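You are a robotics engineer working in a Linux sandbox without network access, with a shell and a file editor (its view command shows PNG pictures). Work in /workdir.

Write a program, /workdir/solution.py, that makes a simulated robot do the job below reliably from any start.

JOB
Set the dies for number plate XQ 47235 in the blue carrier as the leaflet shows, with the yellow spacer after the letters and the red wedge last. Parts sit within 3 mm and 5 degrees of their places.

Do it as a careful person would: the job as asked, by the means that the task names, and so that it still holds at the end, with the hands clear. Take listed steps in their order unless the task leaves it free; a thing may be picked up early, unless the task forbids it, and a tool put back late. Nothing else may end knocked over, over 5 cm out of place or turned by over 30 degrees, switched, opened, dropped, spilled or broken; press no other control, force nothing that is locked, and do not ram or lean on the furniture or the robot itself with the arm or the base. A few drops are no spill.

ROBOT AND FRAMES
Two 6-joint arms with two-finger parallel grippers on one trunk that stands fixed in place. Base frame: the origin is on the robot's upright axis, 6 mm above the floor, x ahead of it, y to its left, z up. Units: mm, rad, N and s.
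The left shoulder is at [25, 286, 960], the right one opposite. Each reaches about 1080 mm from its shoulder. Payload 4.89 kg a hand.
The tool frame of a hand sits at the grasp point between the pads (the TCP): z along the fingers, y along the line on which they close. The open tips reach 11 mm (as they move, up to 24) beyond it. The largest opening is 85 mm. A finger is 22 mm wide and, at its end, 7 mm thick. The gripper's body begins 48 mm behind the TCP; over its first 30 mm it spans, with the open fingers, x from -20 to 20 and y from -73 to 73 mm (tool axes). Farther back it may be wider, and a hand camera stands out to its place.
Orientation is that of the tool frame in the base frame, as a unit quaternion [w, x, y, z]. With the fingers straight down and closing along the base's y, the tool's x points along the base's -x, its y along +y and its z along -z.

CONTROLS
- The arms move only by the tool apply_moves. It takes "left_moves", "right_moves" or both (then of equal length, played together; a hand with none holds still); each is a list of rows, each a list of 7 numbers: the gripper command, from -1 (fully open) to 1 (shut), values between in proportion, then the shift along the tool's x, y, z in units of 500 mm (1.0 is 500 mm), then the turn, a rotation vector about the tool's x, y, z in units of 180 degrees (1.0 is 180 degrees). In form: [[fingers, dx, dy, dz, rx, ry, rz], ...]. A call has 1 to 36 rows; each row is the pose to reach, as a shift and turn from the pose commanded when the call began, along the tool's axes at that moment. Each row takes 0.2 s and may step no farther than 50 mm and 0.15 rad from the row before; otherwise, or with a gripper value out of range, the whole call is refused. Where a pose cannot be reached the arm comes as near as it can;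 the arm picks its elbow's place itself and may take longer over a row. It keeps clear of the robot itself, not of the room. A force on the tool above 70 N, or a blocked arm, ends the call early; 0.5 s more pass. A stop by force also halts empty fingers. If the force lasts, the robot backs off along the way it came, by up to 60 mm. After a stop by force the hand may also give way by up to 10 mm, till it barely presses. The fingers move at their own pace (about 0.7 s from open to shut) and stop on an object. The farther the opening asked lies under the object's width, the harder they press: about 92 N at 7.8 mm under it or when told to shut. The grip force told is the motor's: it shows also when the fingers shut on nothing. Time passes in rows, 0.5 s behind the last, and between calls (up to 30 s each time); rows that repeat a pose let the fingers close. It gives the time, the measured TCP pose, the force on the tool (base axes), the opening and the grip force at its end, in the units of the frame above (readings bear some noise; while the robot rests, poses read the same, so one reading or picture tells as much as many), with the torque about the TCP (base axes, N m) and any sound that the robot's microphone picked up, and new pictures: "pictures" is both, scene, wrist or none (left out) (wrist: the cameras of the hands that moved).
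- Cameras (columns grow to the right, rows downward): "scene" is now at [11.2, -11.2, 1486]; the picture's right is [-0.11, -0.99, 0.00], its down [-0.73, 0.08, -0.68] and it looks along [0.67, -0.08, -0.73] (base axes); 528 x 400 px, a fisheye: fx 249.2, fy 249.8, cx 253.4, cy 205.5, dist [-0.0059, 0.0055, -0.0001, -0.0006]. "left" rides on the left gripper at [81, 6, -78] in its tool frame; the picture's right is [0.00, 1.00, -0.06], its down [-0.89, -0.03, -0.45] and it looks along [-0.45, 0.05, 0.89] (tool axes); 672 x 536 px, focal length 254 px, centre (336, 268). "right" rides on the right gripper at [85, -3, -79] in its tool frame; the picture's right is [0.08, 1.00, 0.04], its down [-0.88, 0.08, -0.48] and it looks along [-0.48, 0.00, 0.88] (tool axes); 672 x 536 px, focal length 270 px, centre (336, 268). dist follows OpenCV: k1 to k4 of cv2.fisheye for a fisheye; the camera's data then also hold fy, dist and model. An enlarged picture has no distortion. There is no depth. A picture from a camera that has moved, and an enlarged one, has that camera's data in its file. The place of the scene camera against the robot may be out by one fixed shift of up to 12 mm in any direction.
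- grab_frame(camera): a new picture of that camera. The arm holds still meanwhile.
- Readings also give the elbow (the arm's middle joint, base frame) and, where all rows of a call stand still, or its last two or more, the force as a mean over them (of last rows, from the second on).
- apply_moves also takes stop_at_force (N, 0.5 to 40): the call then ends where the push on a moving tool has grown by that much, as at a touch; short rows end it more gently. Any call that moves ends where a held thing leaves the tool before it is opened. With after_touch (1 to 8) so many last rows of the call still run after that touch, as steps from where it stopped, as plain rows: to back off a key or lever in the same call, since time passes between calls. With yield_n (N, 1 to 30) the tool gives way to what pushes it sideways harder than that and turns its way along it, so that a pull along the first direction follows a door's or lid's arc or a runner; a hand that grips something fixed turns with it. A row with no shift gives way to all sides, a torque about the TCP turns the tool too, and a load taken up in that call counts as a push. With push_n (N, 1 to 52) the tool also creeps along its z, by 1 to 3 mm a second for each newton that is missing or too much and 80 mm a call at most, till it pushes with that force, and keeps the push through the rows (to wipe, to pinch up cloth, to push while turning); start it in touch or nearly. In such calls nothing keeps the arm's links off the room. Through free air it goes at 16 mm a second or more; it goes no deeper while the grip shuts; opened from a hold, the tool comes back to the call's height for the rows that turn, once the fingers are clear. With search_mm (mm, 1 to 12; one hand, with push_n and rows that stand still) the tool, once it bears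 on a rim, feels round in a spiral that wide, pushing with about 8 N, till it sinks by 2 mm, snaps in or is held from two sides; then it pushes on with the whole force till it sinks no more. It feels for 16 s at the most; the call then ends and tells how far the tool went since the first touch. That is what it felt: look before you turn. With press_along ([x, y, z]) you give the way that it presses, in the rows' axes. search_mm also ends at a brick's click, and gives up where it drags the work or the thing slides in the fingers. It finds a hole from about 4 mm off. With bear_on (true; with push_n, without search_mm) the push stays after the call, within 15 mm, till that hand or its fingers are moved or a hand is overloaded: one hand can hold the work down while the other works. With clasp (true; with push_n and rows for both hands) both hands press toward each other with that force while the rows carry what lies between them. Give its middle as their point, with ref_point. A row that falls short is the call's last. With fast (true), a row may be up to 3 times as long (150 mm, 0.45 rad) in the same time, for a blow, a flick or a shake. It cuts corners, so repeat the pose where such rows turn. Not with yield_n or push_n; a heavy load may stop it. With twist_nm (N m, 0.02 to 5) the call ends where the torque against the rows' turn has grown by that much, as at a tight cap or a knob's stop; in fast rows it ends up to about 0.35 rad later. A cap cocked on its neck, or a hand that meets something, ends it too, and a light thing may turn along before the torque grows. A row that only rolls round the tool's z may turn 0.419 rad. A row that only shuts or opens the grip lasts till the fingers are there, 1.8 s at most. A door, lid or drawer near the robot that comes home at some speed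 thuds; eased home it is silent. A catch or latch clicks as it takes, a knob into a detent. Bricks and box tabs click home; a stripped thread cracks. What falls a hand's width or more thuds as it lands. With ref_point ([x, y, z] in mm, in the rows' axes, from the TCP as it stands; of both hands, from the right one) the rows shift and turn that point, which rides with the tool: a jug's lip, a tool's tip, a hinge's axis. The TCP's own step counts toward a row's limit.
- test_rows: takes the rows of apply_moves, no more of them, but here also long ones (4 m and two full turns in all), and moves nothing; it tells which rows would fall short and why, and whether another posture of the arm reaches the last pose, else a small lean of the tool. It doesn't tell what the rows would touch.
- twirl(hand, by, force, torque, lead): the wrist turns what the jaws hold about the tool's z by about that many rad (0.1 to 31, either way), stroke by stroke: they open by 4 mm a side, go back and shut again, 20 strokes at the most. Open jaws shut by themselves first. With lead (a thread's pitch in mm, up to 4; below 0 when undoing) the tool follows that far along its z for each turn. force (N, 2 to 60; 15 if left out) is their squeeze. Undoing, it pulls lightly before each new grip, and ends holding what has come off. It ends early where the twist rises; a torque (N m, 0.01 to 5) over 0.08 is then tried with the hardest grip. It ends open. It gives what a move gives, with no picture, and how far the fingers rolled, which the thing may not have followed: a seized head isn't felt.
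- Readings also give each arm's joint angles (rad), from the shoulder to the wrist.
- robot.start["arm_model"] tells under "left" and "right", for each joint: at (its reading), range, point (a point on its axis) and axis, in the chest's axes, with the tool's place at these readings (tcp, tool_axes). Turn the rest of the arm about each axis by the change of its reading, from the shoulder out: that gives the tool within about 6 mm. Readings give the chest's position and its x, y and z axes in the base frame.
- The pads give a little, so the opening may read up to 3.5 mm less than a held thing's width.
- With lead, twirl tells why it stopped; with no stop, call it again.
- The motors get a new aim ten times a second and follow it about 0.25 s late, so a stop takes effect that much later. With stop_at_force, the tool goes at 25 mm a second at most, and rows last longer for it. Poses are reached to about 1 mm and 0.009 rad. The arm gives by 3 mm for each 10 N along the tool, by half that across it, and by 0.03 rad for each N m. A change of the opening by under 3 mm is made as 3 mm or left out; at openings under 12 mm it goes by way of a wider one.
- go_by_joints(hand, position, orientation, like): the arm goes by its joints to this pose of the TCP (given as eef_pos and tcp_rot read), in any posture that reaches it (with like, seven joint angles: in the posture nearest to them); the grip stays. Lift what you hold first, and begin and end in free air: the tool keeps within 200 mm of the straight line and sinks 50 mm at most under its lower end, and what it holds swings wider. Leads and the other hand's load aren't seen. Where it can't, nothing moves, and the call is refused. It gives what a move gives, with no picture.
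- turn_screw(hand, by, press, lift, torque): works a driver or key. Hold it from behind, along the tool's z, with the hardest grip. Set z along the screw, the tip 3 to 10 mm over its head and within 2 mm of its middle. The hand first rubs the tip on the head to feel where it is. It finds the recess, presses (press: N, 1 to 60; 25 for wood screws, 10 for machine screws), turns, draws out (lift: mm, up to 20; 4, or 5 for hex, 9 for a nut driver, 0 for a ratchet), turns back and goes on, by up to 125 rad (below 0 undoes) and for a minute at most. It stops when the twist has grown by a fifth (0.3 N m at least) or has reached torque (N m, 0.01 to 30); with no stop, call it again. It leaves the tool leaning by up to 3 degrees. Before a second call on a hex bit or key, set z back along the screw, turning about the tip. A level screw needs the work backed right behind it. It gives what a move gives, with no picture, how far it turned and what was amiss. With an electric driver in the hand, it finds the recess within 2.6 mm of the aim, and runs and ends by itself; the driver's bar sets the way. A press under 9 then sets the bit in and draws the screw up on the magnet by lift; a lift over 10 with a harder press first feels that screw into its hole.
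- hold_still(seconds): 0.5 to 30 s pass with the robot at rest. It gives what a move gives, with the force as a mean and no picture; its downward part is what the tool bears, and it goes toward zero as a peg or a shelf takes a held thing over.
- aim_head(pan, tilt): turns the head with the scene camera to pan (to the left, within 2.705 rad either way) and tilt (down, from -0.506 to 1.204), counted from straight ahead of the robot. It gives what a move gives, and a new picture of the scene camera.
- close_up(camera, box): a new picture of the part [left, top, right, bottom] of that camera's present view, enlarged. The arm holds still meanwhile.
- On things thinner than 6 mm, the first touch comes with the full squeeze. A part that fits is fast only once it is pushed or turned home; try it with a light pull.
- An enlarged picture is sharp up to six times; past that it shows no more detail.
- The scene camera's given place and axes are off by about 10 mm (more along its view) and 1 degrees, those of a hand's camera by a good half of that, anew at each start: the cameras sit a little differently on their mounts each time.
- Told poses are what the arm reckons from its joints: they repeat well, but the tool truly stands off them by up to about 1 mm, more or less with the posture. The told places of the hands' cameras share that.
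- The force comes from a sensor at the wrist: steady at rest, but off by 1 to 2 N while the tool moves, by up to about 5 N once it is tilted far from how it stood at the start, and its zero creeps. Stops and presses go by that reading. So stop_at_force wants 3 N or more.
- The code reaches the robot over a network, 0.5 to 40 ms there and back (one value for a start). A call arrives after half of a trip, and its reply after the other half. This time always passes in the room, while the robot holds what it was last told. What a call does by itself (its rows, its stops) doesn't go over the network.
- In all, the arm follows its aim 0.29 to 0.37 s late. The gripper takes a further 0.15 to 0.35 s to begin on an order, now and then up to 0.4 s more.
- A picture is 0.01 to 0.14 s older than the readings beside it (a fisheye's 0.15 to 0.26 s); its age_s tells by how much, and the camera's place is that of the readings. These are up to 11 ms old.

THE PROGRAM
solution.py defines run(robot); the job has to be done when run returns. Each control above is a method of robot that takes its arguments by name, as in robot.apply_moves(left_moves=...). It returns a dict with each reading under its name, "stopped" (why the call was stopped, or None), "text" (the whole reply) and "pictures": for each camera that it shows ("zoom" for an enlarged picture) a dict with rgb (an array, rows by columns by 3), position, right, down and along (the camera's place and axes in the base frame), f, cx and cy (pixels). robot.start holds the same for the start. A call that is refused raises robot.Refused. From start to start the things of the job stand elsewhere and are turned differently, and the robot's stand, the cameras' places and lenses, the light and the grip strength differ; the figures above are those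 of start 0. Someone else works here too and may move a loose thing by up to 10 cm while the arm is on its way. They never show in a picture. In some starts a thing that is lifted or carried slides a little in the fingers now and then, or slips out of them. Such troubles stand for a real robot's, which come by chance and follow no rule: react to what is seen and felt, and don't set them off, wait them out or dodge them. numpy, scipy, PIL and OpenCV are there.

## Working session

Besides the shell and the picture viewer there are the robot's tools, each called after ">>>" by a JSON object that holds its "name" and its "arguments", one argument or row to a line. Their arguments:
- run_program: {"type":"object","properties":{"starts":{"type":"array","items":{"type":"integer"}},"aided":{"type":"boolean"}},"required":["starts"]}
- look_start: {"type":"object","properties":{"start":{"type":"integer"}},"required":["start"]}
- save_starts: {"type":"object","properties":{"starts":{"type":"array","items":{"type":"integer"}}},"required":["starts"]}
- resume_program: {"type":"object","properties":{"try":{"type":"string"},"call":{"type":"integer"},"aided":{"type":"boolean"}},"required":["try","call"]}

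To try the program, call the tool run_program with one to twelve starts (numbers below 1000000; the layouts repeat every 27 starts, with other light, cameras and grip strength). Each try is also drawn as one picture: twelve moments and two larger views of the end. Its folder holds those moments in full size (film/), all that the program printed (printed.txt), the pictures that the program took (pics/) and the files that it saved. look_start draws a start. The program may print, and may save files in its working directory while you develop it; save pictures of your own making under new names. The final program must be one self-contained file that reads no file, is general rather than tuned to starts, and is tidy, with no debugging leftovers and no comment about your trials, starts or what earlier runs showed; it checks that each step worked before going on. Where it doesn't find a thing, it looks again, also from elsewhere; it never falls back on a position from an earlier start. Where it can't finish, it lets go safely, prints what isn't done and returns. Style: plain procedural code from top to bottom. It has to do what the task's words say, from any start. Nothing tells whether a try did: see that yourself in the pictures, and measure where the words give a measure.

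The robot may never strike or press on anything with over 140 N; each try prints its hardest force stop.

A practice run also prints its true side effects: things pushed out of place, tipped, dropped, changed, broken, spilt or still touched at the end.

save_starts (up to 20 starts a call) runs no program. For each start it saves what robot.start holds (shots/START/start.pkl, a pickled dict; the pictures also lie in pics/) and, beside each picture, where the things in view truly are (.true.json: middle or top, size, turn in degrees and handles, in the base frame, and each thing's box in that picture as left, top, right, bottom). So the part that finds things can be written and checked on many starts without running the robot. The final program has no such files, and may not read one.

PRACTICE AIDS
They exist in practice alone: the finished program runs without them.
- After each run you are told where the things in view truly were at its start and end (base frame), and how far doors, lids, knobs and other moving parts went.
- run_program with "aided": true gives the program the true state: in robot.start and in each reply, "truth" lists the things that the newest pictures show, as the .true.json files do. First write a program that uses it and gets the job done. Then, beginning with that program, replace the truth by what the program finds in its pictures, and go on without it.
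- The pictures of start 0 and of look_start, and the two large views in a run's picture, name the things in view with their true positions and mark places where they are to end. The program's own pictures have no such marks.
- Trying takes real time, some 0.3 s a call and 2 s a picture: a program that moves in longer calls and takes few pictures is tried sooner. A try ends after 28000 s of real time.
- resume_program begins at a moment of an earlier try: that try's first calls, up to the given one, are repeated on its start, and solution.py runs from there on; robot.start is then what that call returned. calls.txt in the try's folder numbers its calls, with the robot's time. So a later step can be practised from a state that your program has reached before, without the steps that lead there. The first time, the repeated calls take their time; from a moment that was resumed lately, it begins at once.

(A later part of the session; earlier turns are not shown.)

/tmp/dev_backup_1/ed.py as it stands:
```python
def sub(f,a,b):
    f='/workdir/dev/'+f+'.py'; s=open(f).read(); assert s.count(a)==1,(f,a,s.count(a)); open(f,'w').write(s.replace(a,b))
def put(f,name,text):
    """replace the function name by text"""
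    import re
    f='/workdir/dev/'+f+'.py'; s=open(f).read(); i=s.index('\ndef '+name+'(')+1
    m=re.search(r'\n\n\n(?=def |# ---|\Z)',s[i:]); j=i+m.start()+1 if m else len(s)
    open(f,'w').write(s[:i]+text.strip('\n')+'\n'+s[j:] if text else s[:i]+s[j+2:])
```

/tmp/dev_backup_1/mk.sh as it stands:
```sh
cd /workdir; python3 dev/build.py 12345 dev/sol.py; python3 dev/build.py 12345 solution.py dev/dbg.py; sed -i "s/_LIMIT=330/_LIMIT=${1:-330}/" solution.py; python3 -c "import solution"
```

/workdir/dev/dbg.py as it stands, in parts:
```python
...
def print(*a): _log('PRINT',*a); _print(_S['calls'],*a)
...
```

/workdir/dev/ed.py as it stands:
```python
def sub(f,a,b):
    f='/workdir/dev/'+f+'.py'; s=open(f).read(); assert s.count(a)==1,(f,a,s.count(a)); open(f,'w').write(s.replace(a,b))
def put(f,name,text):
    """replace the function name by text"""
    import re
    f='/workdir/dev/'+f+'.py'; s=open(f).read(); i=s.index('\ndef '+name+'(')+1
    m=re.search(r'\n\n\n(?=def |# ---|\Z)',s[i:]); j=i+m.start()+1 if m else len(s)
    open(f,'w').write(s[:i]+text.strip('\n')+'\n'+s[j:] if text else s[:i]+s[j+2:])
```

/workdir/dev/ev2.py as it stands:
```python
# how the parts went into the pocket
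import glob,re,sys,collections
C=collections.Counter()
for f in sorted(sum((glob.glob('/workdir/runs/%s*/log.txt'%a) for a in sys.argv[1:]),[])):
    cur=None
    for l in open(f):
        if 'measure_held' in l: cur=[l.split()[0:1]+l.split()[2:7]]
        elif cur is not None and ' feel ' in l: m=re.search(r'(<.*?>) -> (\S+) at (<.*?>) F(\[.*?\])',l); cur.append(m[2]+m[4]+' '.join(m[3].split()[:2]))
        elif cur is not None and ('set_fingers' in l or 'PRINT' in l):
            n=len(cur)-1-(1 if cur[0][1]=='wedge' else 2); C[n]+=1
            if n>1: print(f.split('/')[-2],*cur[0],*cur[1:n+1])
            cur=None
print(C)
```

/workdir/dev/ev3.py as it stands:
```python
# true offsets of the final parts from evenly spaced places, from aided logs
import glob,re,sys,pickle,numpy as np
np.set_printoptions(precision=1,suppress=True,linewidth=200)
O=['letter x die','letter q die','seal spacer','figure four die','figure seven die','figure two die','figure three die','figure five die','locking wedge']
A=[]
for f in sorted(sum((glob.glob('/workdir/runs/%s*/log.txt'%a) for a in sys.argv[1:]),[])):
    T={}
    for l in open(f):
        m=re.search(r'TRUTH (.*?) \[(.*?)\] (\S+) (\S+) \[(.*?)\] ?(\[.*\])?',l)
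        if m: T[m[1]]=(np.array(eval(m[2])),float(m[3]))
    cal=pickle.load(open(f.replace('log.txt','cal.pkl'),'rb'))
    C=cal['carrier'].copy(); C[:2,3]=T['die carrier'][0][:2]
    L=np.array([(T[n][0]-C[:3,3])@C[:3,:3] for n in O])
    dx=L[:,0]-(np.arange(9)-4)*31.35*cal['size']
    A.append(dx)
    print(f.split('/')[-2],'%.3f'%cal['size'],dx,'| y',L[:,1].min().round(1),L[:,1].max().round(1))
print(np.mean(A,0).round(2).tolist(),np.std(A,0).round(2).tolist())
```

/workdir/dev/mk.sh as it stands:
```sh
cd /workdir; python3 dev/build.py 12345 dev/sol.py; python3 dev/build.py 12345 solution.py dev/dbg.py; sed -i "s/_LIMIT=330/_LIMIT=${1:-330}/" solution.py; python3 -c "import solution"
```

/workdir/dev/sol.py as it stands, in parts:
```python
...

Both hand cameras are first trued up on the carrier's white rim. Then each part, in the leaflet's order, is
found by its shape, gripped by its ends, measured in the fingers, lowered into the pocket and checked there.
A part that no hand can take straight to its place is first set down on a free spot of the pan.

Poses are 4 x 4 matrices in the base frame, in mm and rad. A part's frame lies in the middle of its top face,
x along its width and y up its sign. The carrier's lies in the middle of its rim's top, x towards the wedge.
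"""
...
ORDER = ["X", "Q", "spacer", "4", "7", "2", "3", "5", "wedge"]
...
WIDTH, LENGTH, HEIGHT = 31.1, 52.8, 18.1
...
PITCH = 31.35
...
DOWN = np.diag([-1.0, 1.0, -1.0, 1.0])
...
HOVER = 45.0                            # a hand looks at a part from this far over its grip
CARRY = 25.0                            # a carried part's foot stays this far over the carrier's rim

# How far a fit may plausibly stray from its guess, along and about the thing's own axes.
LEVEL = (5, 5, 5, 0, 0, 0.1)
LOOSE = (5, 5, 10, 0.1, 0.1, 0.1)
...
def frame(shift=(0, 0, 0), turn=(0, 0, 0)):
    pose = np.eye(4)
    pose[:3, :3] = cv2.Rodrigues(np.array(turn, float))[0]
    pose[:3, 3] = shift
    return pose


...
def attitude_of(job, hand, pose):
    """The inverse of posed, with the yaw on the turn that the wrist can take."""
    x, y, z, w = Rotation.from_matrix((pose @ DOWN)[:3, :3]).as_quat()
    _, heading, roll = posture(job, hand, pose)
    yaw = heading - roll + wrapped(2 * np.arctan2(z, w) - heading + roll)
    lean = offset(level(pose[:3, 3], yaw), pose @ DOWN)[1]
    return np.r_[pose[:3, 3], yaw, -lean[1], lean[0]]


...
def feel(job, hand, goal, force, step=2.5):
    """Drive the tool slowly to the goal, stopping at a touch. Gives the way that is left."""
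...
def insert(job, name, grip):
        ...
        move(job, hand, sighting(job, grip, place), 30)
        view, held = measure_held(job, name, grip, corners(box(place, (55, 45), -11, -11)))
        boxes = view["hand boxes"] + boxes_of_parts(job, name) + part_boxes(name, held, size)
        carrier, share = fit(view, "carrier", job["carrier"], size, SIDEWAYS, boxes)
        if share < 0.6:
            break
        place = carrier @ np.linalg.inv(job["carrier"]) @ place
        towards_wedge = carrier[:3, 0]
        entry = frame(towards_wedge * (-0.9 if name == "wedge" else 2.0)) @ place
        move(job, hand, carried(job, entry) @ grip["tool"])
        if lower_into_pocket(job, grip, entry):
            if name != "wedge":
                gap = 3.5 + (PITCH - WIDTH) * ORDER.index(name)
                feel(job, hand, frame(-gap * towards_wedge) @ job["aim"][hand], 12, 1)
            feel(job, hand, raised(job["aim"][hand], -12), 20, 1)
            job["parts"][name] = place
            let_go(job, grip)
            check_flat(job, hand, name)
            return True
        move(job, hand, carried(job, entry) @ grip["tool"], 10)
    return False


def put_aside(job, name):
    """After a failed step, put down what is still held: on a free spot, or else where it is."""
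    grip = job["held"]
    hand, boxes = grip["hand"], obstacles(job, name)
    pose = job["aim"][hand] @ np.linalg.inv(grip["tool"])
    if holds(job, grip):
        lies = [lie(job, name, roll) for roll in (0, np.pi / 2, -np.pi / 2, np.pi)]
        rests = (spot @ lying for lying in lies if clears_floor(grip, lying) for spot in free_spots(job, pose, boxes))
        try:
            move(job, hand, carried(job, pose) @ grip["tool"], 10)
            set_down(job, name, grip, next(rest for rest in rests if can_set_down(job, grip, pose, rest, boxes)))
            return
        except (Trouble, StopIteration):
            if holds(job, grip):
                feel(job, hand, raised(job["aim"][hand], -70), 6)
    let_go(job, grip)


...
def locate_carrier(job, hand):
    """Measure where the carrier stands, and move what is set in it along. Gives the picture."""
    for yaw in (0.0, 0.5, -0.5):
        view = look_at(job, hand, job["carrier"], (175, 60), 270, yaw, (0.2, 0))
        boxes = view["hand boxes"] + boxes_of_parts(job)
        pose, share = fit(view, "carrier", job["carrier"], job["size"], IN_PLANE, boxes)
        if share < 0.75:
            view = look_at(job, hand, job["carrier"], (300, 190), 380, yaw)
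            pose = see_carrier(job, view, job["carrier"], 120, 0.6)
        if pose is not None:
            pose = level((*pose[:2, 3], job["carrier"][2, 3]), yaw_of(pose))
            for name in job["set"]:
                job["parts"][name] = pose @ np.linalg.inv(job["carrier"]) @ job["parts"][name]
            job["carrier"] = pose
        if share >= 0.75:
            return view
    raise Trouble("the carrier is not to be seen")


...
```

```bash
cd /workdir && cat > /tmp/e1.py <<'E'
from ed import *
sub('p5','''        entry = frame(towards_wedge * (-0.9 if name == "wedge" else 2.0)) @ place
''','''        entry = frame(towards_wedge * (-CLOSE_UP / 2 if name == "wedge" else ENTRY_GAP)) @ place
''')
sub('p5','''                gap = 3.5 + (PITCH - WIDTH) * ORDER.index(name)
                feel(job, hand, frame(-gap * towards_wedge) @ job["aim"][hand], 12, 1)
''','''                feel(job, hand, frame(-(ENTRY_GAP + CLOSE_UP) * towards_wedge) @ job["aim"][hand], 12, 1)
''')
sub('p5','if share < 0.75:','if share < 0.65:')
sub('p5','if share >= 0.75:','if share >= 0.65:')
sub('p1','''CARRY = 25.0                            # a carried part's foot stays this far over the carrier's rim
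''','''CARRY = 25.0                            # a carried part's foot stays this far over the carrier's rim
ENTRY_GAP = 2.0                         # a part goes down into the pocket this far short of its place
CLOSE_UP = 1.5                          # and is slid up to this far past it, which leaves the wedge some play
''')
sub('p1','''Both hand cameras are first trued up on the carrier's white rim. Then each part, in the leaflet's order, is
found by its shape, gripped by its ends, measured in the fingers, lowered into the pocket and checked there.
A part that no hand can take straight to its place is first set down on a free spot of the pan.
''','''Both hand cameras are first trued up on the carrier's white rim. Then each part, in the leaflet's order, is
found by its shape, gripped by its ends, measured in the fingers, lowered into the pocket and pressed down.
Pictures then have to show it flat and the whole row in place. A part that was moved or has slipped is looked
for again. One that lies on another face, or that no hand can take straight to its place, is first set down
on a free spot of the pan.
''')
E
PYTHONPATH=dev python3 /tmp/e1.py && bash dev/mk.sh 700 && awk 'length>120{print FILENAME": "FNR": "length}' dev/sol.py; python3 -m pyflakes dev/sol.py 2>&1 | head; python3 -m pycodestyle --max-line-length=120 dev/sol.py 2>&1 | head; python3 - <<'E'
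import ast,re
s=open('/workdir/dev/sol.py').read(); t=ast.parse(s)
names=[n.name for n in t.body if isinstance(n,(ast.FunctionDef,ast.ClassDef))]
for n in t.body:
    if isinstance(n,ast.Assign):
        names+=[x.id for tg in n.targets for x in ast.walk(tg) if isinstance(x,ast.Name)]
print([n for n in names if len(re.findall(r'\b'+n+r'\b',s))<2])
# unused locals / args
for f in ast.walk(t):
    if isinstance(f,ast.FunctionDef):
        st={x.id for x in ast.walk(f) if isinstance(x,ast.Name) and isinstance(x.ctx,ast.Store)}|{a.arg for a in f.args.args}
        ld={x.id for x in ast.walk(f) if isinstance(x,ast.Name) and isinstance(x.ctx,ast.Load)}
        u=st-ld-{'_'}
        if u: print(f.name,u)
        sh=st&set(names)
        if sh: print('shadow',f.name,sh)
print([m.start() for m in re.finditer(r'\n\n\n\n',s)], len(re.findall(r'[^\n]\n\n(?:# ----|def )',s)))
E
sed -n 36,85p dev/sol.py; grep -n -B3 -A2 '^# -----' dev/sol.py | cut -c1-100
```

```text
python3.13: No module named pyflakes
python3.13: No module named pycodestyle
['run']
attitude_of {'x', 'y'}
[] 12
PLAIN = {"back": ((WIDTH / 2, LENGTH / 2, HEIGHT / 2), (0, np.pi, 0)),
         "side": ((HEIGHT / 2, LENGTH / 2, WIDTH / 2), (0, np.pi / 2, 0)),
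         "end": ((WIDTH / 2, HEIGHT / 2, LENGTH / 2), (np.pi / 2, 0, 0))}

# Outlines of the raised signs, as x,y corners in tenths of a mm; "|" begins a hole.
SIGNS = {
    "X": "-120,230 -31,10 -121,-229 -68,-229 -6,-53 67,-230 120,-230 25,7 115,230 63,230 1,64 -66,230",
    "Q": "-56,225 -95,198 -117,146 -118,-50 -108,-99 -82,-136 -43,-154 11,-158 53,-206 87,-231 97,-189 56,-151 "
         "97,-122 118,-67 119,122 113,166 96,198 62,222 7,232 | 17,191 37,184 51,170 60,143 60,-60 54,-89 "
         "37,-110 -2,-119 -39,-108 -60,-76 -60,135 -56,162 -41,181 -14,191",
    "4": "-2,229 -122,-44 -122,-106 13,-107 14,-231 70,-231 70,-107 122,-107 122,-56 70,-55 70,229 | 12,157 "
         "14,-55 -64,-55",
    "7": "-104,232 -105,186 37,186 -59,-229 7,-229 105,202 104,232",
    "2": "59,221 7,230 -48,222 -85,200 -110,159 -118,83 -54,83 -51,130 -41,157 -25,177 1,184 28,178 46,165 "
         "56,139 57,97 40,47 -122,-188 -121,-229 -111,-230 109,-231 109,-181 -48,-180 -28,-152 97,24 116,65 "
         "121,115 114,163 93,199",
    "3": "35,228 -32,228 -75,212 -106,183 -119,143 -121,101 -60,101 -49,157 -29,179 4,184 39,175 55,150 59,111 "
         "51,71 28,49 -16,42 -16,22 -16,-10 35,-24 56,-63 58,-125 42,-170 18,-184 -32,-181 -53,-151 -59,-102 "
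         "-121,-102 -118,-147 -102,-188 -67,-217 -14,-230 47,-224 85,-203 108,-172 121,-129 121,-79 112,-39 "
         "93,-10 57,17 90,35 115,68 122,106 117,154 102,188 78,211",
    "5": "-111,230 -110,-13 -57,-13 -37,13 -11,25 26,23 51,-1 59,-62 55,-137 46,-164 28,-181 -6,-186 -33,-178 "
         "-51,-150 -59,-97 -61,-100 -123,-100 -113,-172 -88,-205 -59,-223 -13,-232 47,-226 89,-198 115,-148 "
         "124,-64 116,-2 94,39 56,64 -2,68 -57,48 -53,150 -52,173 103,173 104,230",
    "K": "-123,231 -123,-230 -60,-230 -59,-67 -28,-11 61,-230 120,-230 15,27 106,231 49,231 -59,9 -60,231",
    "1": "79,230 31,231 -9,202 -81,179 -80,135 11,151 11,-230 79,-230",
    "8": "-19,230 -67,215 -95,188 -109,160 -116,124 -113,80 -95,43 -63,13 -97,-17 -111,-41 -121,-73 -121,-127 "
         "-105,-179 -75,-212 -32,-228 27,-229 74,-212 102,-182 116,-149 121,-108 118,-64 102,-24 64,12 110,68 "
         "115,129 101,177 78,208 41,226 | -5,-14 28,-21 47,-40 57,-67 60,-106 53,-151 37,-175 13,-183 -17,-182 "
         "-35,-176 -51,-159 -59,-131 -61,-86 -52,-46 -37,-25 | -3,186 25,181 43,163 52,126 46,71 30,47 8,39 "
         "-9,41 -35,51 -49,75 -54,121 -45,162 -29,181",
}

# The arm: upper arm and forearm together, sideways offset of the wrist, its last link, and the tool.
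ARM, WRIST_OFFSET, WRIST_LINK, TOOL = 817.0, 134.0, 100.0, 242.0
MAX_ROLL = np.radians(172.5)
MAX_OPENING, FINGER_HALF_WIDTH = 85.0, 11.0
SIDE = {"left": 1, "right": -1}
DOWN = np.diag([-1.0, 1.0, -1.0, 1.0])

BENCH = (800.0, 0.0, 760.0)             # where the search for the carrier begins
HOVER = 45.0                            # a hand looks at a part from this far over its grip
CARRY = 25.0                            # a carried part's foot stays this far over the carrier's rim
ENTRY_GAP = 2.0                         # a part goes down into the pocket this far short of its place
CLOSE_UP = 1.5                          # and is slid up to this far past it, which leaves the wedge some play

# How far a fit may plausibly stray from its guess, along and about the thing's own axes.
LEVEL = (5, 5, 5, 0, 0, 0.1)
LOOSE = (5, 5, 10, 0.1, 0.1, 0.1)
IN_PLANE = (3, 3, 0, 0, 0, 0.03)
SIDEWAYS = (0.3, 3, 0, 0, 0, 0.03)
90-    """A step did not work."""
91-
92-
93:# ---------------------------------------------------------------- geometry
94-
95-def frame(shift=(0, 0, 0), turn=(0, 0, 0)):
--
238-    return np.array(points), np.array(normals)
239-
240-
241:# ---------------------------------------------------------------- pictures
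242-
243-def camera_pose(picture):
--
294-    return (first * second).sum() / np.sqrt((first ** 2).sum() * (second ** 2).sum() + 1e-9)
295-
296-
297:# ---------------------------------------------------------------- fitting a shape to a picture
298-
299-def wedge_edges(eye):
--
437-    return best
438-
439-
440:# ---------------------------------------------------------------- finding things in a picture
441-
442-def spot_carrier(view, plane, half, yaws, scales, size):
--
529-    return found
530-
531-
532:# ---------------------------------------------------------------- finding a part that has tumbl
533-
534-def edge_maps(view, layers, half, bins):
--
642-    return frame(best.x[:3], best.x[3:]) if np.median(np.abs(best.fun)) < 0.7 else None
643-
644-
645:# ---------------------------------------------------------------- the arms
646-
647-def tool_pose(job, hand):
--
781-    rise(job, hand, job["carrier"][2, 3] + 55)
782-
783-
784:# ---------------------------------------------------------------- looking
785-
786-def look(job, hand, points):
--
847-            for solid in part_boxes(name, pose, job["size"])]
848-
849-
850:# ---------------------------------------------------------------- finding the carrier, the pan 
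851-
852-def see_carrier(job, view, guess, reach, turn):
--
999-    raise Trouble(f"{name} is not to be found")
1000-
1001-
1002:# ---------------------------------------------------------------- choosing a grip
1003-
1004-def slot(job, name):
--
1166-    raise Trouble(f"no grip takes {name} from where it lies")
1167-
1168-
1169:# ---------------------------------------------------------------- moving a part
1170-
1171-def examine(job, name, grip):
--
1325-        job["hints"][name] = [last + (first - last) * min(back / length, 1) for back in np.aran
1326-
1327-
1328:# ---------------------------------------------------------------- checking the carrier
1329-
1330-def locate_carrier(job, hand):
--
1380-            search_part(job, name, [slot(job, name)[:3, 3]])
1381-
1382-
1383:# ---------------------------------------------------------------- the job
1384-
1385-def begin(robot):
```

```bash
cd /workdir && cat > /tmp/e2.py <<'E'
from ed import *
sub('p3','''    x, y, z, w = Rotation.from_matrix((pose @ DOWN)[:3, :3]).as_quat()
''','''    z, w = Rotation.from_matrix((pose @ DOWN)[:3, :3]).as_quat()[2:]
''')
sub('p5','''        except (Trouble, StopIteration):
''','''        except (Trouble, job["robot"].Refused, StopIteration):
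''')
E
PYTHONPATH=dev python3 /tmp/e2.py && bash dev/mk.sh 700
```

```text
(no output)
```

>>> {"name": "run_program", "arguments": {
  "starts": [84,85,86,87,88,89,90,91,92,93,94,95],
  "aided": true
}}

```text
start 84: the program ran to its end; ended at 514 s after 265 calls; force stops 0; side effects: none; picture: runs/029_start84/film.png
truly, at the start (base frame, mm): letter x die middle [948.0, 297.0, 748.0], turned 24.0 degrees; letter q die middle [1031.0, -46.0, 748.0], turned 175.0 degrees; seal spacer middle [903.0, -132.0, 746.0], turned -57.0 degrees; figure four die middle [800.0, -67.0, 748.0], turned 152.0 degrees; figure seven die middle [832.0, -169.0, 748.0], turned 173.0 degrees; figure two die middle [941.0, 509.0, 748.0], turned -84.0 degrees; figure three die middle [827.0, 498.0, 748.0], turned -9.0 degrees; figure five die middle [746.0, 590.0, 743.0], turned 106.0 degrees; locking wedge middle [994.0, 41.0, 754.0], turned -58.0 degrees; letter k die middle [795.0, 374.0, 748.0], turned -83.0 degrees; figure eight die middle [927.0, -59.0, 748.0], turned -83.0 degrees; figure one die middle [873.0, 384.0, 748.0], turned -83.0 degrees; die carrier middle [864.0, 158.0, 747.0], turned -83.0 degrees
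truly, at the end (base frame, mm): letter x die middle [848.0, 288.0, 761.0], turned -83.0 degrees; letter q die middle [852.0, 256.0, 761.0], turned -83.0 degrees; seal spacer middle [856.0, 224.0, 760.0], turned 97.0 degrees; figure four die middle [860.0, 192.0, 761.0], turned -83.0 degrees; figure seven die middle [864.0, 160.0, 761.0], turned -83.0 degrees; figure two die middle [868.0, 127.0, 761.0], turned -83.0 degrees; figure three die middle [871.0, 95.0, 761.0], turned -83.0 degrees; figure five die middle [875.0, 63.0, 761.0], turned -83.0 degrees; locking wedge middle [879.0, 30.0, 768.0], turned -83.0 degrees; letter k die middle [795.0, 374.0, 748.0], turned -83.0 degrees
265 All nine parts sit in their slots.
265 real 509 s

start 85: the program ran to its end; ended at 400 s after 217 calls; force stops 0; side effects: none; picture: runs/029_start85/film.png
truly, at the start (base frame, mm): letter x die middle [686.0, -84.0, 750.0], turned -76.0 degrees; letter q die middle [919.0, 356.0, 750.0], turned -71.0 degrees; seal spacer middle [718.0, 406.0, 748.0], turned 12.0 degrees; figure four die middle [805.0, -277.0, 750.0], turned 105.0 degrees; figure seven die middle [885.0, -49.0, 750.0], turned -53.0 degrees; figure two die middle [910.0, -140.0, 750.0], turned -120.0 degrees; figure three die middle [886.0, 407.0, 750.0], turned 99.0 degrees; figure five die middle [890.0, -297.0, 750.0], turned 28.0 degrees; locking wedge middle [795.0, 399.0, 757.0], turned -4.0 degrees; letter k die middle [765.0, 286.0, 750.0], turned -93.0 degrees; figure eight die middle [819.0, -158.0, 750.0], turned -93.0 degrees; figure one die middle [845.0, 281.0, 750.0], turned -93.0 degrees; die carrier middle [794.0, 64.0, 749.0], turned -93.0 degrees
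truly, at the end (base frame, mm): letter x die middle [801.0, 190.0, 763.0], turned -93.0 degrees; letter q die middle [800.0, 159.0, 763.0], turned -93.0 degrees; seal spacer middle [798.0, 128.0, 762.0], turned -93.0 degrees; figure four die middle [796.0, 96.0, 763.0], turned -93.0 degrees; figure seven die middle [794.0, 65.0, 763.0], turned -93.0 degrees; figure two die middle [792.0, 34.0, 763.0], turned -93.0 degrees; figure three die middle [790.0, 3.0, 763.0], turned -93.0 degrees; figure five die middle [789.0, -28.0, 763.0], turned -93.0 degrees; locking wedge middle [786.0, -61.0, 770.0], turned -94.0 degrees; letter k die middle [765.0, 286.0, 750.0], turned -93.0 degrees
63 Trying again: the left hand did not get through: stopped in row 4 (left hand): the held thing left the tool; the commanded pose is now the measured one.
217 All nine parts sit in their slots.
217 real 403 s

start 86: the program ran to its end; ended at 431 s after 228 calls; force stops 0; side effects: none; picture: runs/029_start86/film.png
truly, at the start (base frame, mm): letter x die middle [918.0, -429.0, 746.0], turned 57.0 degrees; letter q die middle [741.0, 353.0, 750.0], turned 55.0 degrees; seal spacer middle [919.0, -169.0, 749.0], turned 127.0 degrees; figure four die middle [917.0, 137.0, 750.0], turned -108.0 degrees; figure seven die middle [727.0, -233.0, 750.0], turned 145.0 degrees; figure two die middle [819.0, 314.0, 750.0], turned 94.0 degrees; figure three die middle [927.0, 348.0, 750.0], turned -113.0 degrees; figure five die middle [923.0, -3.0, 750.0], turned -66.0 degrees; locking wedge middle [914.0, -339.0, 757.0], turned -79.0 degrees; letter k die middle [747.0, 218.0, 750.0], turned -86.0 degrees; figure eight die middle [860.0, -208.0, 750.0],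 turned -86.0 degrees
truly, at the end (base frame, mm): letter x die middle [798.0, 129.0, 763.0], turned -86.0 degrees; letter q die middle [800.0, 98.0, 763.0], turned -86.0 degrees; seal spacer middle [802.0, 68.0, 762.0], turned 94.0 degrees; figure four die middle [804.0, 37.0, 763.0], turned -86.0 degrees; figure seven die middle [806.0, 7.0, 763.0], turned -86.0 degrees; figure two die middle [808.0, -24.0, 763.0], turned -86.0 degrees; figure three die middle [810.0, -54.0, 763.0], turned -86.0 degrees; figure five die middle [813.0, -85.0, 763.0], turned -86.0 degrees; locking wedge middle [815.0, -117.0, 770.0], turned 94.0 degrees; letter k die middle [747.0, 219.0, 750.0], turned -86.0 degrees
59 Trying again: Q is not where it was.
228 All nine parts sit in their slots.
228 real 436 s

start 87: the program ran to its end; ended at 575 s after 279 calls; force stops 0; side effects: none; picture: runs/029_start87/film.png
truly, at the start (base frame, mm): letter x die middle [836.0, -335.0, 748.0], turned 46.0 degrees; letter q die middle [967.0, -323.0, 748.0], turned -82.0 degrees; seal spacer middle [852.0, 293.0, 746.0], turned -139.0 degrees; figure four die middle [786.0, -432.0, 743.0], turned -71.0 degrees; figure seven die middle [1002.0, -238.0, 748.0], turned 45.0 degrees; figure two die middle [941.0, 314.0, 748.0], turned 80.0 degrees; figure three die middle [760.0, -46.0, 748.0], turned 101.0 degrees; figure five die middle [958.0, 183.0, 748.0], turned -24.0 degrees; locking wedge middle [772.0, 255.0, 754.0], turned -95.0 degrees; letter k die middle [812.0, 202.0, 748.0], turned -89.0 degrees; figure one die middle [891.0, 202.0, 748.0], turned -89.0 degrees; die carrier middle [856.0, -8.0, 747.0], turned -89.0 degrees; die pan middle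 [884.0, -8.0, 738.0], turned -89.0 degrees; figure eight die middle [896.0, -217.0, 748.0], turned -89.0 degrees
truly, at the end (base frame, mm): letter x die middle [855.0, 122.0, 761.0], turned -89.0 degrees; letter q die middle [855.0, 90.0, 761.0], turned -89.0 degrees; seal spacer middle [856.0, 58.0, 760.0], turned 91.0 degrees; figure four die middle [856.0, 26.0, 761.0], turned -89.0 degrees; figure seven die middle [856.0, -6.0, 761.0], turned -89.0 degrees; figure two die middle [857.0, -38.0, 761.0], turned -89.0 degrees; figure three die middle [857.0, -71.0, 761.0], turned -89.0 degrees; figure five die middle [857.0, -103.0, 761.0], turned -89.0 degrees; locking wedge middle [858.0, -137.0, 768.0], turned -89.0 degrees
40 Trying again: X is not where it was.
52 Trying again: the right hand did not get through: stopped in row 20 (right hand): the held thing left the tool; the commanded pose is now the measured one.
279 All nine parts sit in their slots.
279 real 591 s

start 88: the program ran to its end; ended at 412 s after 215 calls; force stops 0; side effects: none; picture: runs/029_start88/film.png
truly, at the start (base frame, mm): letter x die middle [664.0, 373.0, 758.0], turned -80.0 degrees; letter q die middle [755.0, 438.0, 758.0], turned 125.0 degrees; seal spacer middle [713.0, -220.0, 757.0], turned -46.0 degrees; figure four die middle [892.0, 274.0, 758.0], turned 4.0 degrees; figure seven die middle [897.0, 67.0, 758.0], turned 69.0 degrees; figure two die middle [712.0, -375.0, 753.0], turned 91.0 degrees; figure three die middle [812.0, 398.0, 758.0], turned 4.0 degrees; figure five die middle [871.0, -52.0, 758.0], turned -163.0 degrees; locking wedge middle [967.0, -381.0, 760.0], turned -32.0 degrees; letter k die middle [702.0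, 315.0, 758.0], turned -85.0 degrees; figure one die middle [786.0, 322.0, 758.0], turned -85.0 degrees; figure eight die middle [824.0, -115.0, 758.0], turned -85.0 degrees; die carrier middle [765.0, 100.0, 758.0], turned -85.0 degrees
truly, at the end (base frame, mm): letter x die middle [754.0, 231.0, 772.0], turned -85.0 degrees; letter q die middle [757.0, 199.0, 772.0], turned -85.0 degrees; seal spacer middle [760.0, 166.0, 770.0], turned -85.0 degrees; figure four die middle [763.0, 134.0, 772.0], turned -85.0 degrees; figure seven die middle [766.0, 101.0, 772.0], turned -85.0 degrees; figure two die middle [768.0, 69.0, 772.0], turned -85.0 degrees; figure three die middle [771.0, 36.0, 772.0], turned -85.0 degrees; figure five die middle [774.0, 2.0, 772.0], turned -85.0 degrees; locking wedge middle [777.0, -31.0, 779.0], turned 95.0 degrees; letter k die middle [702.0, 315.0, 758.0], turned -85.0 degrees; figure one die middle [786.0, 322.0, 758.0], turned -85.0 degrees
60 Trying again: Q is not where it was.
215 All nine parts sit in their slots.
215 real 412 s

start 89: the program ran to its end; ended at 384 s after 207 calls; force stops 0; side effects: none; picture: runs/029_start89/film.png
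truly, at the start (base frame, mm): letter x die middle [920.0, -349.0, 764.0], turned 156.0 degrees; letter q die middle [910.0, 316.0, 764.0], turned -170.0 degrees; seal spacer middle [695.0, 286.0, 762.0], turned -155.0 degrees; figure four die middle [788.0, 280.0, 764.0], turned 63.0 degrees; figure seven die middle [868.0, -317.0, 764.0], turned -115.0 degrees; figure two die middle [812.0, -366.0, 764.0], turned -160.0 degrees; figure three die middle [959.0, 425.0, 759.0], turned 156.0 degrees; figure five die middle [733.0, -300.0, 764.0], turned -92.0 degrees; locking wedge middle [908.0, -54.0, 770.0], turned -4.0 degrees; letter k die middle [739.0, 180.0, 764.0], turned -87.0 degrees; figure one die middle [817.0, 184.0, 764.0], turned -87.0 degrees; figure eight die middle [840.0, -253.0, 764.0], turned -87.0 degrees; die carrier middle [791.0, -37.0, 763.0], turned -87.0 degrees
truly, at the end (base frame, mm): letter x die middle [786.0, 88.0, 777.0], turned -87.0 degrees; letter q die middle [787.0, 57.0, 777.0], turned -87.0 degrees; seal spacer middle [789.0, 26.0, 775.0], turned 93.0 degrees; figure four die middle [790.0, -4.0, 777.0], turned -87.0 degrees; figure seven die middle [792.0, -35.0, 777.0], turned -87.0 degrees; figure two die middle [793.0, -66.0, 777.0], turned -87.0 degrees; figure three die middle [795.0, -97.0, 777.0], turned -87.0 degrees; figure five die middle [796.0, -128.0, 777.0], turned -87.0 degrees; locking wedge middle [798.0, -161.0, 784.0], turned 92.0 degrees; letter k die middle [739.0, 180.0, 764.0], turned -87.0 degrees
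207 All nine parts sit in their slots.
207 real 377 s

start 90: the program ran to its end; ended at 565 s after 295 calls; force stops 0; side effects: none; picture: runs/029_start90/film.png
truly, at the start (base frame, mm): letter x die middle [1012.0, -5.0, 747.0], turned -171.0 degrees; letter q die middle [976.0, 321.0, 747.0], turned -73.0 degrees; seal spacer middle [740.0, 444.0, 746.0], turned 103.0 degrees; figure four die middle [1000.0, -109.0, 747.0], turned -85.0 degrees; figure seven die middle [933.0, 452.0, 747.0], turned 62.0 degrees; figure two die middle [840.0, -223.0, 747.0], turned 103.0 degrees; figure three die middle [792.0, 39.0, 747.0], turned -167.0 degrees; figure five die middle [778.0, 144.0, 747.0], turned -148.0 degrees; locking wedge middle [803.0, -176.0, 754.0], turned 131.0 degrees; letter k die middle [808.0, 325.0, 747.0], turned -84.0 degrees
truly, at the end (base frame, mm): letter x die middle [860.0, 242.0, 761.0], turned -84.0 degrees; letter q die middle [863.0, 211.0, 761.0], turned -84.0 degrees; seal spacer middle [866.0, 179.0, 759.0], turned 96.0 degrees; figure four die middle [869.0, 148.0, 761.0], turned -84.0 degrees; figure seven die middle [872.0, 116.0, 761.0], turned -84.0 degrees; figure two die middle [875.0, 85.0, 761.0], turned -84.0 degrees; figure three die middle [878.0, 53.0, 761.0], turned -84.0 degrees; figure five die middle [881.0, 21.0, 761.0], turned -84.0 degrees; locking wedge middle [885.0, -11.0, 769.0], turned 96.0 degrees; letter k die middle [808.0, 325.0, 747.0], turned -84.0 degrees
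76 Trying again: the left hand did not get through: stopped in row 7 (left hand): the held thing left the tool; the commanded pose is now the measured one.
157 Trying again: the left hand did not get through: stopped in row 4 (left hand): the held thing left the tool; the commanded pose is now the measured one.
201 Trying again: the left hand did not get through: stopped in row 4 (left hand): the held thing left the tool; the commanded pose is now the measured one.
215 Trying again: the left hand did not get through: stopped in row 4 (left hand): the held thing left the tool; the commanded pose is now the measured one.
295 All nine parts sit in their slots.
295 real 560 s

start 91: the program ran to its end; ended at 456 s after 238 calls; force stops 0; side effects: none; picture: runs/029_start91/film.png
truly, at the start (base frame, mm): letter x die middle [757.0, -199.0, 758.0], turned -173.0 degrees; letter q die middle [760.0, 579.0, 753.0], turned -158.0 degrees; seal spacer middle [890.0, 430.0, 756.0], turned 141.0 degrees; figure four die middle [783.0, 444.0, 758.0], turned -99.0 degrees; figure seven die middle [924.0, 134.0, 758.0], turned 109.0 degrees; figure two die middle [946.0, -28.0, 758.0], turned -92.0 degrees; figure three die middle [736.0, 14.0, 758.0], turned -142.0 degrees; figure five die middle [948.0, -107.0, 758.0], turned 20.0 degrees; locking wedge middle [867.0, 507.0, 765.0], turned 90.0 degrees; letter k die middle [769.0, 355.0, 758.0], turned -87.0 degrees; figure one die middle [849.0, 359.0, 758.0], turned -87.0 degrees; figure eight die middle [868.0, -62.0, 758.0], turned -87.0 degrees
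truly, at the end (base frame, mm): letter x die middle [816.0, 274.0, 771.0], turned -87.0 degrees; letter q die middle [817.0, 242.0, 771.0], turned -87.0 degrees; seal spacer middle [818.0, 211.0, 770.0], turned 93.0 degrees; figure four die middle [820.0, 180.0, 771.0], turned -87.0 degrees; figure seven die middle [821.0, 148.0, 771.0], turned -87.0 degrees; figure two die middle [823.0, 117.0, 771.0], turned -87.0 degrees; figure three die middle [824.0, 86.0, 771.0], turned -87.0 degrees; figure five die middle [826.0, 54.0, 771.0], turned -87.0 degrees; locking wedge middle [827.0, 22.0, 778.0], turned 93.0 degrees; letter k die middle [769.0, 355.0, 758.0], turned -87.0 degrees
60 Trying again: Q is not where it was.
238 All nine parts sit in their slots.
238 real 446 s

start 92: the program ran to its end; ended at 427 s after 225 calls; force stops 0; side effects: none; picture: runs/029_start92/film.png
truly, at the start (base frame, mm): letter x die middle [869.0, 275.0, 752.0], turned -26.0 degrees; letter q die middle [721.0, -304.0, 752.0], turned 165.0 degrees; seal spacer middle [883.0, -71.0, 751.0], turned -87.0 degrees; figure four die middle [715.0, -395.0, 748.0], turned 80.0 degrees; figure seven die middle [757.0, 406.0, 752.0], turned -99.0 degrees; figure two die middle [712.0, -175.0, 752.0], turned 15.0 degrees; figure three die middle [893.0, 176.0, 752.0], turned 12.0 degrees; figure five die middle [895.0, 66.0, 752.0], turned -60.0 degrees; locking wedge middle [929.0, -293.0, 759.0], turned 32.0 degrees; letter k die middle [723.0, 257.0, 752.0], turned -87.0 degrees; figure one die middle [802.0, 261.0, 752.0], turned -87.0 degrees; die carrier middle [776.0, 42.0, 752.0], turned -87.0 degrees; figure eight die middle [824.0, -173.0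, 752.0], turned -87.0 degrees; die pan middle [804.0, 44.0, 744.0], turned -87.0 degrees
truly, at the end (base frame, mm): letter x die middle [770.0, 166.0, 765.0], turned -87.0 degrees; letter q die middle [771.0, 135.0, 765.0], turned -87.0 degrees; seal spacer middle [773.0, 105.0, 764.0], turned 93.0 degrees; figure four die middle [775.0, 74.0, 765.0], turned -87.0 degrees; figure seven die middle [776.0, 44.0, 765.0], turned -87.0 degrees; figure two die middle [778.0, 13.0, 765.0], turned -87.0 degrees; figure three die middle [779.0, -17.0, 765.0], turned -87.0 degrees; figure five die middle [781.0, -48.0, 765.0], turned -87.0 degrees; locking wedge middle [782.0, -80.0, 772.0], turned 93.0 degrees; letter k die middle [723.0, 257.0, 752.0], turned -87.0 degrees; figure one die middle [802.0, 261.0, 752.0], turned -87.0 degrees
182 Trying again: the left hand did not get through: stopped in row 8 (left hand): the held thing left the tool; the commanded pose is now the measured one.
225 All nine parts sit in their slots.
225 real 425 s

start 93: the program ran to its end; ended at 400 s after 210 calls; force stops 0; side effects: none; picture: runs/029_start93/film.png
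truly, at the start (base frame, mm): letter x die middle [695.0, -104.0, 760.0], turned 11.0 degrees; letter q die middle [699.0, 311.0, 760.0], turned 48.0 degrees; seal spacer middle [795.0, 384.0, 759.0], turned -93.0 degrees; figure four die middle [768.0, -450.0, 756.0], turned 30.0 degrees; figure seven die middle [902.0, -60.0, 760.0], turned 92.0 degrees; figure two die middle [838.0, 302.0, 760.0], turned 69.0 degrees; figure three die middle [904.0, 136.0, 760.0], turned 138.0 degrees; figure five die middle [922.0, -297.0, 760.0], turned 14.0 degrees; locking wedge middle [920.0, -202.0, 767.0], turned 119.0 degrees; letter k die middle [736.0, 238.0, 760.0], turned -86.0 degrees; figure one die middle [815.0, 243.0, 760.0], turned -86.0 degrees; figure eight die middle [843.0, -199.0, 760.0], turned -86.0 degrees; die carrier middle [792.0, 19.0, 760.0], turned -86.0 degrees; die pan middle [819.0, 21.0, 751.0], turned -86.0 degrees
truly, at the end (base frame, mm): letter x die middle [784.0, 146.0, 774.0], turned -86.0 degrees; letter q die middle [786.0, 115.0, 774.0], turned -86.0 degrees; seal spacer middle [788.0, 84.0, 772.0], turned -86.0 degrees; figure four die middle [790.0, 52.0, 774.0], turned -86.0 degrees; figure seven die middle [792.0, 21.0, 774.0], turned -86.0 degrees; figure two die middle [794.0, -11.0, 774.0], turned -86.0 degrees; figure three die middle [796.0, -42.0, 774.0], turned -86.0 degrees; figure five die middle [798.0, -73.0, 774.0], turned -86.0 degrees; locking wedge middle [800.0, -106.0, 781.0], turned -87.0 degrees; letter k die middle [736.0, 238.0, 760.0], turned -86.0 degrees
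132 Trying again: 2 is not where it was.
210 All nine parts sit in their slots.
210 real 408 s

start 94: the program ran to its end; ended at 391 s after 211 calls; force stops 0; side effects: none; picture: runs/029_start94/film.png
truly, at the start (base frame, mm): letter x die middle [643.0, -350.0, 747.0], turned -35.0 degrees; letter q die middle [671.0, 17.0, 747.0], turned -75.0 degrees; seal spacer middle [910.0, 152.0, 745.0], turned -62.0 degrees; figure four die middle [889.0, -132.0, 747.0], turned -111.0 degrees; figure seven die middle [644.0, -196.0, 747.0], turned 83.0 degrees; figure two die middle [812.0, 310.0, 747.0], turned 77.0 degrees; figure three die middle [845.0, -192.0, 747.0], turned -75.0 degrees; figure five die middle [732.0, -316.0, 747.0], turned -107.0 degrees; locking wedge middle [908.0, 256.0, 754.0], turned -63.0 degrees; figure eight die middle [779.0, -262.0, 747.0], turned -96.0 degrees; letter k die middle [743.0, 189.0, 747.0], turned -96.0 degrees; die carrier middle [763.0, -37.0, 746.0], turned -96.0 degrees; die pan middle [792.0, -40.0, 737.0], turned -96.0 degrees; figure one die middle [823.0, 181.0, 747.0], turned -96.0 degrees
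truly, at the end (base frame, mm): letter x die middle [777.0, 93.0, 760.0], turned -96.0 degrees; letter q die middle [773.0, 61.0, 760.0], turned -96.0 degrees; seal spacer middle [770.0, 29.0, 759.0], turned -96.0 degrees; figure four die middle [767.0, -3.0, 760.0], turned -96.0 degrees; figure seven die middle [764.0, -35.0, 760.0], turned -96.0 degrees; figure two die middle [760.0, -68.0, 760.0], turned -96.0 degrees; figure three die middle [757.0, -100.0, 760.0], turned -96.0 degrees; figure five die middle [754.0, -132.0, 760.0], turned -96.0 degrees; locking wedge middle [751.0, -166.0, 768.0], turned 84.0 degrees; figure eight die middle [779.0, -262.0, 747.0], turned -96.0 degrees; letter k die middle [743.0, 189.0, 747.0], turned -96.0 degrees
211 All nine parts sit in their slots.
211 real 394 s

start 95: the program ran to its end; ended at 1321 s after 700 calls; force stops 0; side effects: die seven is still touched; picture: runs/029_start95/film.png
truly, at the start (base frame, mm): letter x die middle [928.0, -369.0, 756.0], turned -13.0 degrees; letter q die middle [700.0, -4.0, 756.0], turned 163.0 degrees; seal spacer middle [764.0, -312.0, 755.0], turned -94.0 degrees; figure four die middle [816.0, -392.0, 756.0], turned -142.0 degrees; figure seven die middle [717.0, 324.0, 756.0], turned -15.0 degrees; figure two die middle [899.0, 128.0, 756.0], turned -49.0 degrees; figure three die middle [906.0, 207.0, 756.0], turned -65.0 degrees; figure five die middle [909.0, 444.0, 751.0], turned 129.0 degrees; locking wedge middle [933.0, -215.0, 763.0], turned -115.0 degrees; letter k die middle [739.0, 184.0, 756.0], turned -85.0 degrees; figure eight die middle [858.0, -251.0, 756.0], turned -85.0 degrees; figure one die middle [819.0, 191.0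, 756.0], turned -85.0 degrees; die carrier middle [801.0, -33.0, 756.0], turned -85.0 degrees; die pan middle [829.0, -31.0, 747.0], turned -85.0 degrees
truly, at the end (base frame, mm): letter x die middle [790.0, 99.0, 770.0], turned -85.0 degrees; letter q die middle [793.0, 66.0, 770.0], turned -85.0 degrees; seal spacer middle [796.0, 34.0, 769.0], turned 95.0 degrees; figure four die middle [798.0, 1.0, 770.0], turned -85.0 degrees; figure seven die middle [802.0, -35.0, 790.0], turned -85.0 degrees; figure two die middle [805.0, -67.0, 770.0], turned -85.0 degrees; figure three die middle [892.0, -87.0, 756.0], turned 5.0 degrees; figure five die middle [810.0, -132.0, 770.0], turned -85.0 degrees; locking wedge middle [813.0, -165.0, 777.0], turned -85.0 degrees; die carrier middle [801.0, -33.0, 756.0], turned -85.0 degrees; die pan middle [829.0, -31.0, 747.0], turned -85.0 degrees; figure eight die middle [856.0, -249.0, 756.0], turned -83.0 degrees; figure one die middle [819.0, 191.0, 756.0], turned -85.0 degrees; letter k die middle [739.0, 184.0, 756.0], turned -85.0 degrees; die leaflet middle [1150.0, 86.0, 873.0], turned -87.0 degrees
46 Trying again: the right hand did not get through: stopped in row 6 (right hand): the held thing left the tool; the commanded pose is now the measured one.
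258 Trying again: wedge is not where it was.
266 Trying again: wedge is not where it was.
653 Trying again: the left hand did not get through: stopped in row 8 (left hand): the held thing left the tool; the commanded pose is now the measured one.
701 ^^^^^^^^^^^^^^^^^^^^^^^
  File "solution.py", line 723, in move
    if not play(job, hand, poses):
           ~~~~^^^^^^^^^^^^^^^^^^
  File "solution.py", line 1504, in play
    r=_play(job,hand,poses,**o)
  File "solution.py", line 714, in play
    job["reading"] = job["robot"].apply_moves(**{hand + "_moves": rows}, **options)
                     ~~~~~~~~~~~~~~~~~~~~~~~~^^^^^^^^^^^^^^^^^^^^^^^^^^^^^^^^^^^^^^
  File "solution.py", line 1526, in call
    if _S['calls']>_LIMIT: raise RuntimeError('call limit')
                           ^^^^^^^^^^^^^^^^^^^^^^^^^^^^^^^^
RuntimeError: call limit

701 real 1317 s
```

```bash
cd /workdir && python3 dev/ev3.py 029 | cut -c1-130; python3 dev/ev2.py 029 | cut -c1-200; grep -E "PRINT|seated.*False| plan | inspect" runs/029_start95/log.txt | cut -c1-170 | head -70
```

```text
029_start84 1.039 [-0.6 -1.  -1.4 -0.7 -2.  -2.3 -1.7 -2.  -1.4] | y -1.1 0.6
029_start85 1.004 [-0.2 -0.7 -1.1 -1.6 -1.  -1.5  0.1 -2.3 -0.7] | y -0.5 0.8
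029_start86 0.985 [-0.8 -0.6 -1.4 -1.2 -2.  -1.7 -2.5 -2.4 -1.2] | y 0.1 1.0
029_start87 1.032 [-0.6 -0.9 -1.3 -1.6 -1.  -1.3 -1.7 -2.1 -0.4] | y 0.0 0.7
029_start88 1.050 [ 1.2 -0.6 -0.3 -1.1 -0.9 -1.7 -1.6 -0.4 -0.1] | y 0.3 1.3
029_start89 0.997 [-0.1 -0.3 -0.5 -0.8 -1.  -1.2 -2.4 -1.6  0.2] | y 0.1 1.4
029_start90 1.018 [ 0.1 -0.6 -0.4 -1.2 -1.  -1.8 -0.6 -1.4 -1. ] | y -0.3 0.6
029_start91 1.008 [ 0.3 -0.3 -0.8 -1.4 -1.  -1.5 -2.1 -1.7 -1.3] | y 0.0 0.9
029_start92 0.982 [-1.  -0.8 -1.5 -1.2 -2.  -1.7 -2.5 -2.2 -1. ] | y -0.3 0.6
029_start93 1.012 [-0.4 -1.  -0.7 -1.3 -2.  -1.7 -2.3 -3.  -1.6] | y -0.9 0.2
029_start94 1.037 [-0.7 -1.  -1.4 -1.7 -2.1 -2.4 -1.7 -2.1 -0.5] | y 0.0 1.0
029_start95 1.056 [-0.1 -0.1 -0.1 -1.   2.1  1.  -4.4 -1.9  0.2] | y -0.2 85.9
[-0.23, -0.66, -0.92, -1.24, -1.16, -1.48, -1.94, -1.91, -0.74] [0.58, 0.29, 0.47, 0.31, 1.09, 0.83, 1.06, 0.62, 0.58]
029_start91 72 Q {left w53 m3.5 tilt-8.1 2.08[-2.4, 0.4, 4.5]<817.1 243.8 0.33[-0.8, 0.2, -0.2]<817.1 243.6
029_start95 98 spacer {right w56 m6.5 tilt0.5 2.97[-3.5, -0.7, 6.2]<796.0 30.2 2.69[-2.4, 0.1, 3.9]<795.7 30.3 0.37[0.1, 0.9, 0.5]<795.7 30.3
029_start95 287 wedge {right w56 m6.5 tilt-32.2 3.01[0.2, -3.1, 6.3]<812.5 -151.5 2.10[-1.0, -0.7, 4.6]<812.4 -152.1 1.80[-0.7, -1.1, 4.3]<812.4 -152.2
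Counter({1: 110, 0: 8, 3: 2, 2: 1, -1: 1})
 37 plan  X -> ({right w56 m6.5 tilt-0.0 tcp[ 0.   0.  10.2]} None) 
 46 PRINT Trying again: the right hand did not get through: stopped in row 6 (right hand): the held thing left the tool; the commanded pose is now the measured one.
 50 plan  X -> ({right w56 m6.5 tilt-8.0 tcp[ 3.   0.  11.5]} None) 
 66 inspect  right (X)
 68 plan  Q -> ({left w56 m6.5 tilt-0.0 tcp[ 0.   0.  10.2]} None) 
 85 inspect  left (X Q)
 87 plan  spacer -> ({right w56 m6.5 tilt-0.0 tcp[ 0.   0.  10.2]} None) 
107 inspect  right (X Q spacer)
109 plan  4 -> ({right w56 m6.5 tilt-0.0 tcp[ 0.   0.  10.2]} None) 
126 inspect  right (X Q spacer 4)
128 plan  7 -> ({left w56 m6.5 tilt-0.0 tcp[ 0.   0.  10.2]} None) 
146 inspect  left (X Q spacer 4 7)
148 plan  2 -> ({left w56 m6.5 tilt-0.0 tcp[ 0.   0.  10.2]} None) 
164 inspect  left (X Q spacer 4 7 2)
166 plan  3 -> ({left w56 m6.5 tilt8.0 tcp[-3.   0.  11.5]} None) 
182 inspect  left (X Q spacer 4 7 2 3)
184 plan  5 -> ({left w56 m6.5 tilt-0.0 tcp[0.  0.  5.9]} <715.9 -143.6 764.5 y5.1 s0.0>) 
196 plan  5 -> ({right w56 m6.5 tilt-0.0 tcp[ 0.   0.  10.2]} None) 
215 inspect  right (X Q spacer 4 7 2 3 5)
217 plan  wedge -> ({right w56 m6.5 tilt-0.0 tcp[ 0.   0.  10.2]} None) 
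232 inspect  right (X Q spacer 4 7 2 3 5 wedge)
234  seated  view#234 5 -> False 
234  seated  view#234 wedge -> False 
238 plan  5 -> ({right w56 m6.5 tilt-0.0 tcp[ 0.   0.  10.2]} None) 
254 inspect  right (X Q spacer 4 7 2 3 5)
256 plan  wedge -> ({right w56 m6.5 tilt-0.0 tcp[ 0.   0.  14.9]} <897.0 -147.6 764.5 y5.1 s0.0>) 
258 PRINT Trying again: wedge is not where it was.
264 plan  wedge -> ({right w56 m6.5 tilt-0.0 tcp[ 0.   0.  10.2]} None) 
266 PRINT Trying again: wedge is not where it was.
272 plan  wedge -> ({right w56 m6.5 tilt-8.0 tcp[ 3.   0.  11.5]} None) 
274 plan  wedge -> ({right w56 m6.5 tilt-15.0 tcp[ 5.9  0.  12.4]} None) 
276 plan  wedge -> ({right w56 m6.5 tilt-22.0 tcp[ 9.1  0.  12.9]} None) 
278 plan  wedge -> ({right w56 m6.5 tilt-22.0 tcp[ 9.1  0.  12.9]} None) 
295 inspect  right (X Q spacer 4 7 2 3 5 wedge)
297  seated  view#297 2 -> False 
297  seated  view#297 3 -> False 
297  seated  view#297 5 -> False 
297  seated  view#297 wedge -> False 
305 plan  2 -> ({left w56 m6.5 tilt-0.0 tcp[ 0.   0.  10.2]} None) 
334 inspect  left (X Q spacer 4 7 2)
337  seated  view#337 2 -> False 
340 plan  2 -> ({left w56 m6.5 tilt8.0 tcp[-3.   0.  11.5]} None) 
362 inspect  left (X Q spacer 4 7 2)
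364 plan  3 -> ({right w56 m6.5 tilt-8.0 tcp[ 3.   0.  11.5]} None) 
391 inspect  right (X Q spacer 4 7 2 3)
393  seated  view#393 3 -> False 
395 plan  3 -> ({right w56 m6.5 tilt-8.0 tcp[ 3.   0.  11.5]} None) 
423 inspect  right (X Q spacer 4 7 2 3)
426  seated  view#426 3 -> False 
428 plan  3 -> ({right w56 m6.5 tilt8.0 tcp[ 3.  -0.  11.5]} None) 
455 inspect  right (X Q spacer 4 7 2 3)
457  seated  view#457 3 -> False 
459 plan  3 -> ({right w56 m6.5 tilt-0.0 tcp[ 0.   0.  10.2]} None) 
488 inspect  right (X Q spacer 4 7 2 3)
490  seated  view#490 3 -> False 
492 plan  3 -> ({right w56 m6.5 tilt8.0 tcp[-3.   0.  11.5]} None) 
519 inspect  right (X Q spacer 4 7 2 3)
521  seated  view#521 2 -> False 
521  seated  view#521 3 -> False 
525 plan  2 -> ({right w56 m6.5 tilt-8.0 tcp[-3.   0.  11.5]} None) 
541 inspect  right (X Q spacer 4 7 2)
543 plan  3 -> ({right w56 m6.5 tilt-8.0 tcp[-3.   0.  11.5]} None) 
571 inspect  right (X Q spacer 4 7 2 3)
574  seated  view#574 3 -> False 
576 plan  3 -> ({right w56 m6.5 tilt-0.0 tcp[ 0.   0.  10.2]} None) 
604 inspect  right (X Q spacer 4 7 2 3)
607  seated  view#607 7 -> False 
607  seated  view#607 3 -> False 
611 plan  7 -> ({left w56 m6.5 tilt-0.0 tcp[ 0.   0.  10.2]} None) 
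639 inspect  left (X Q spacer 4 2 7)
```

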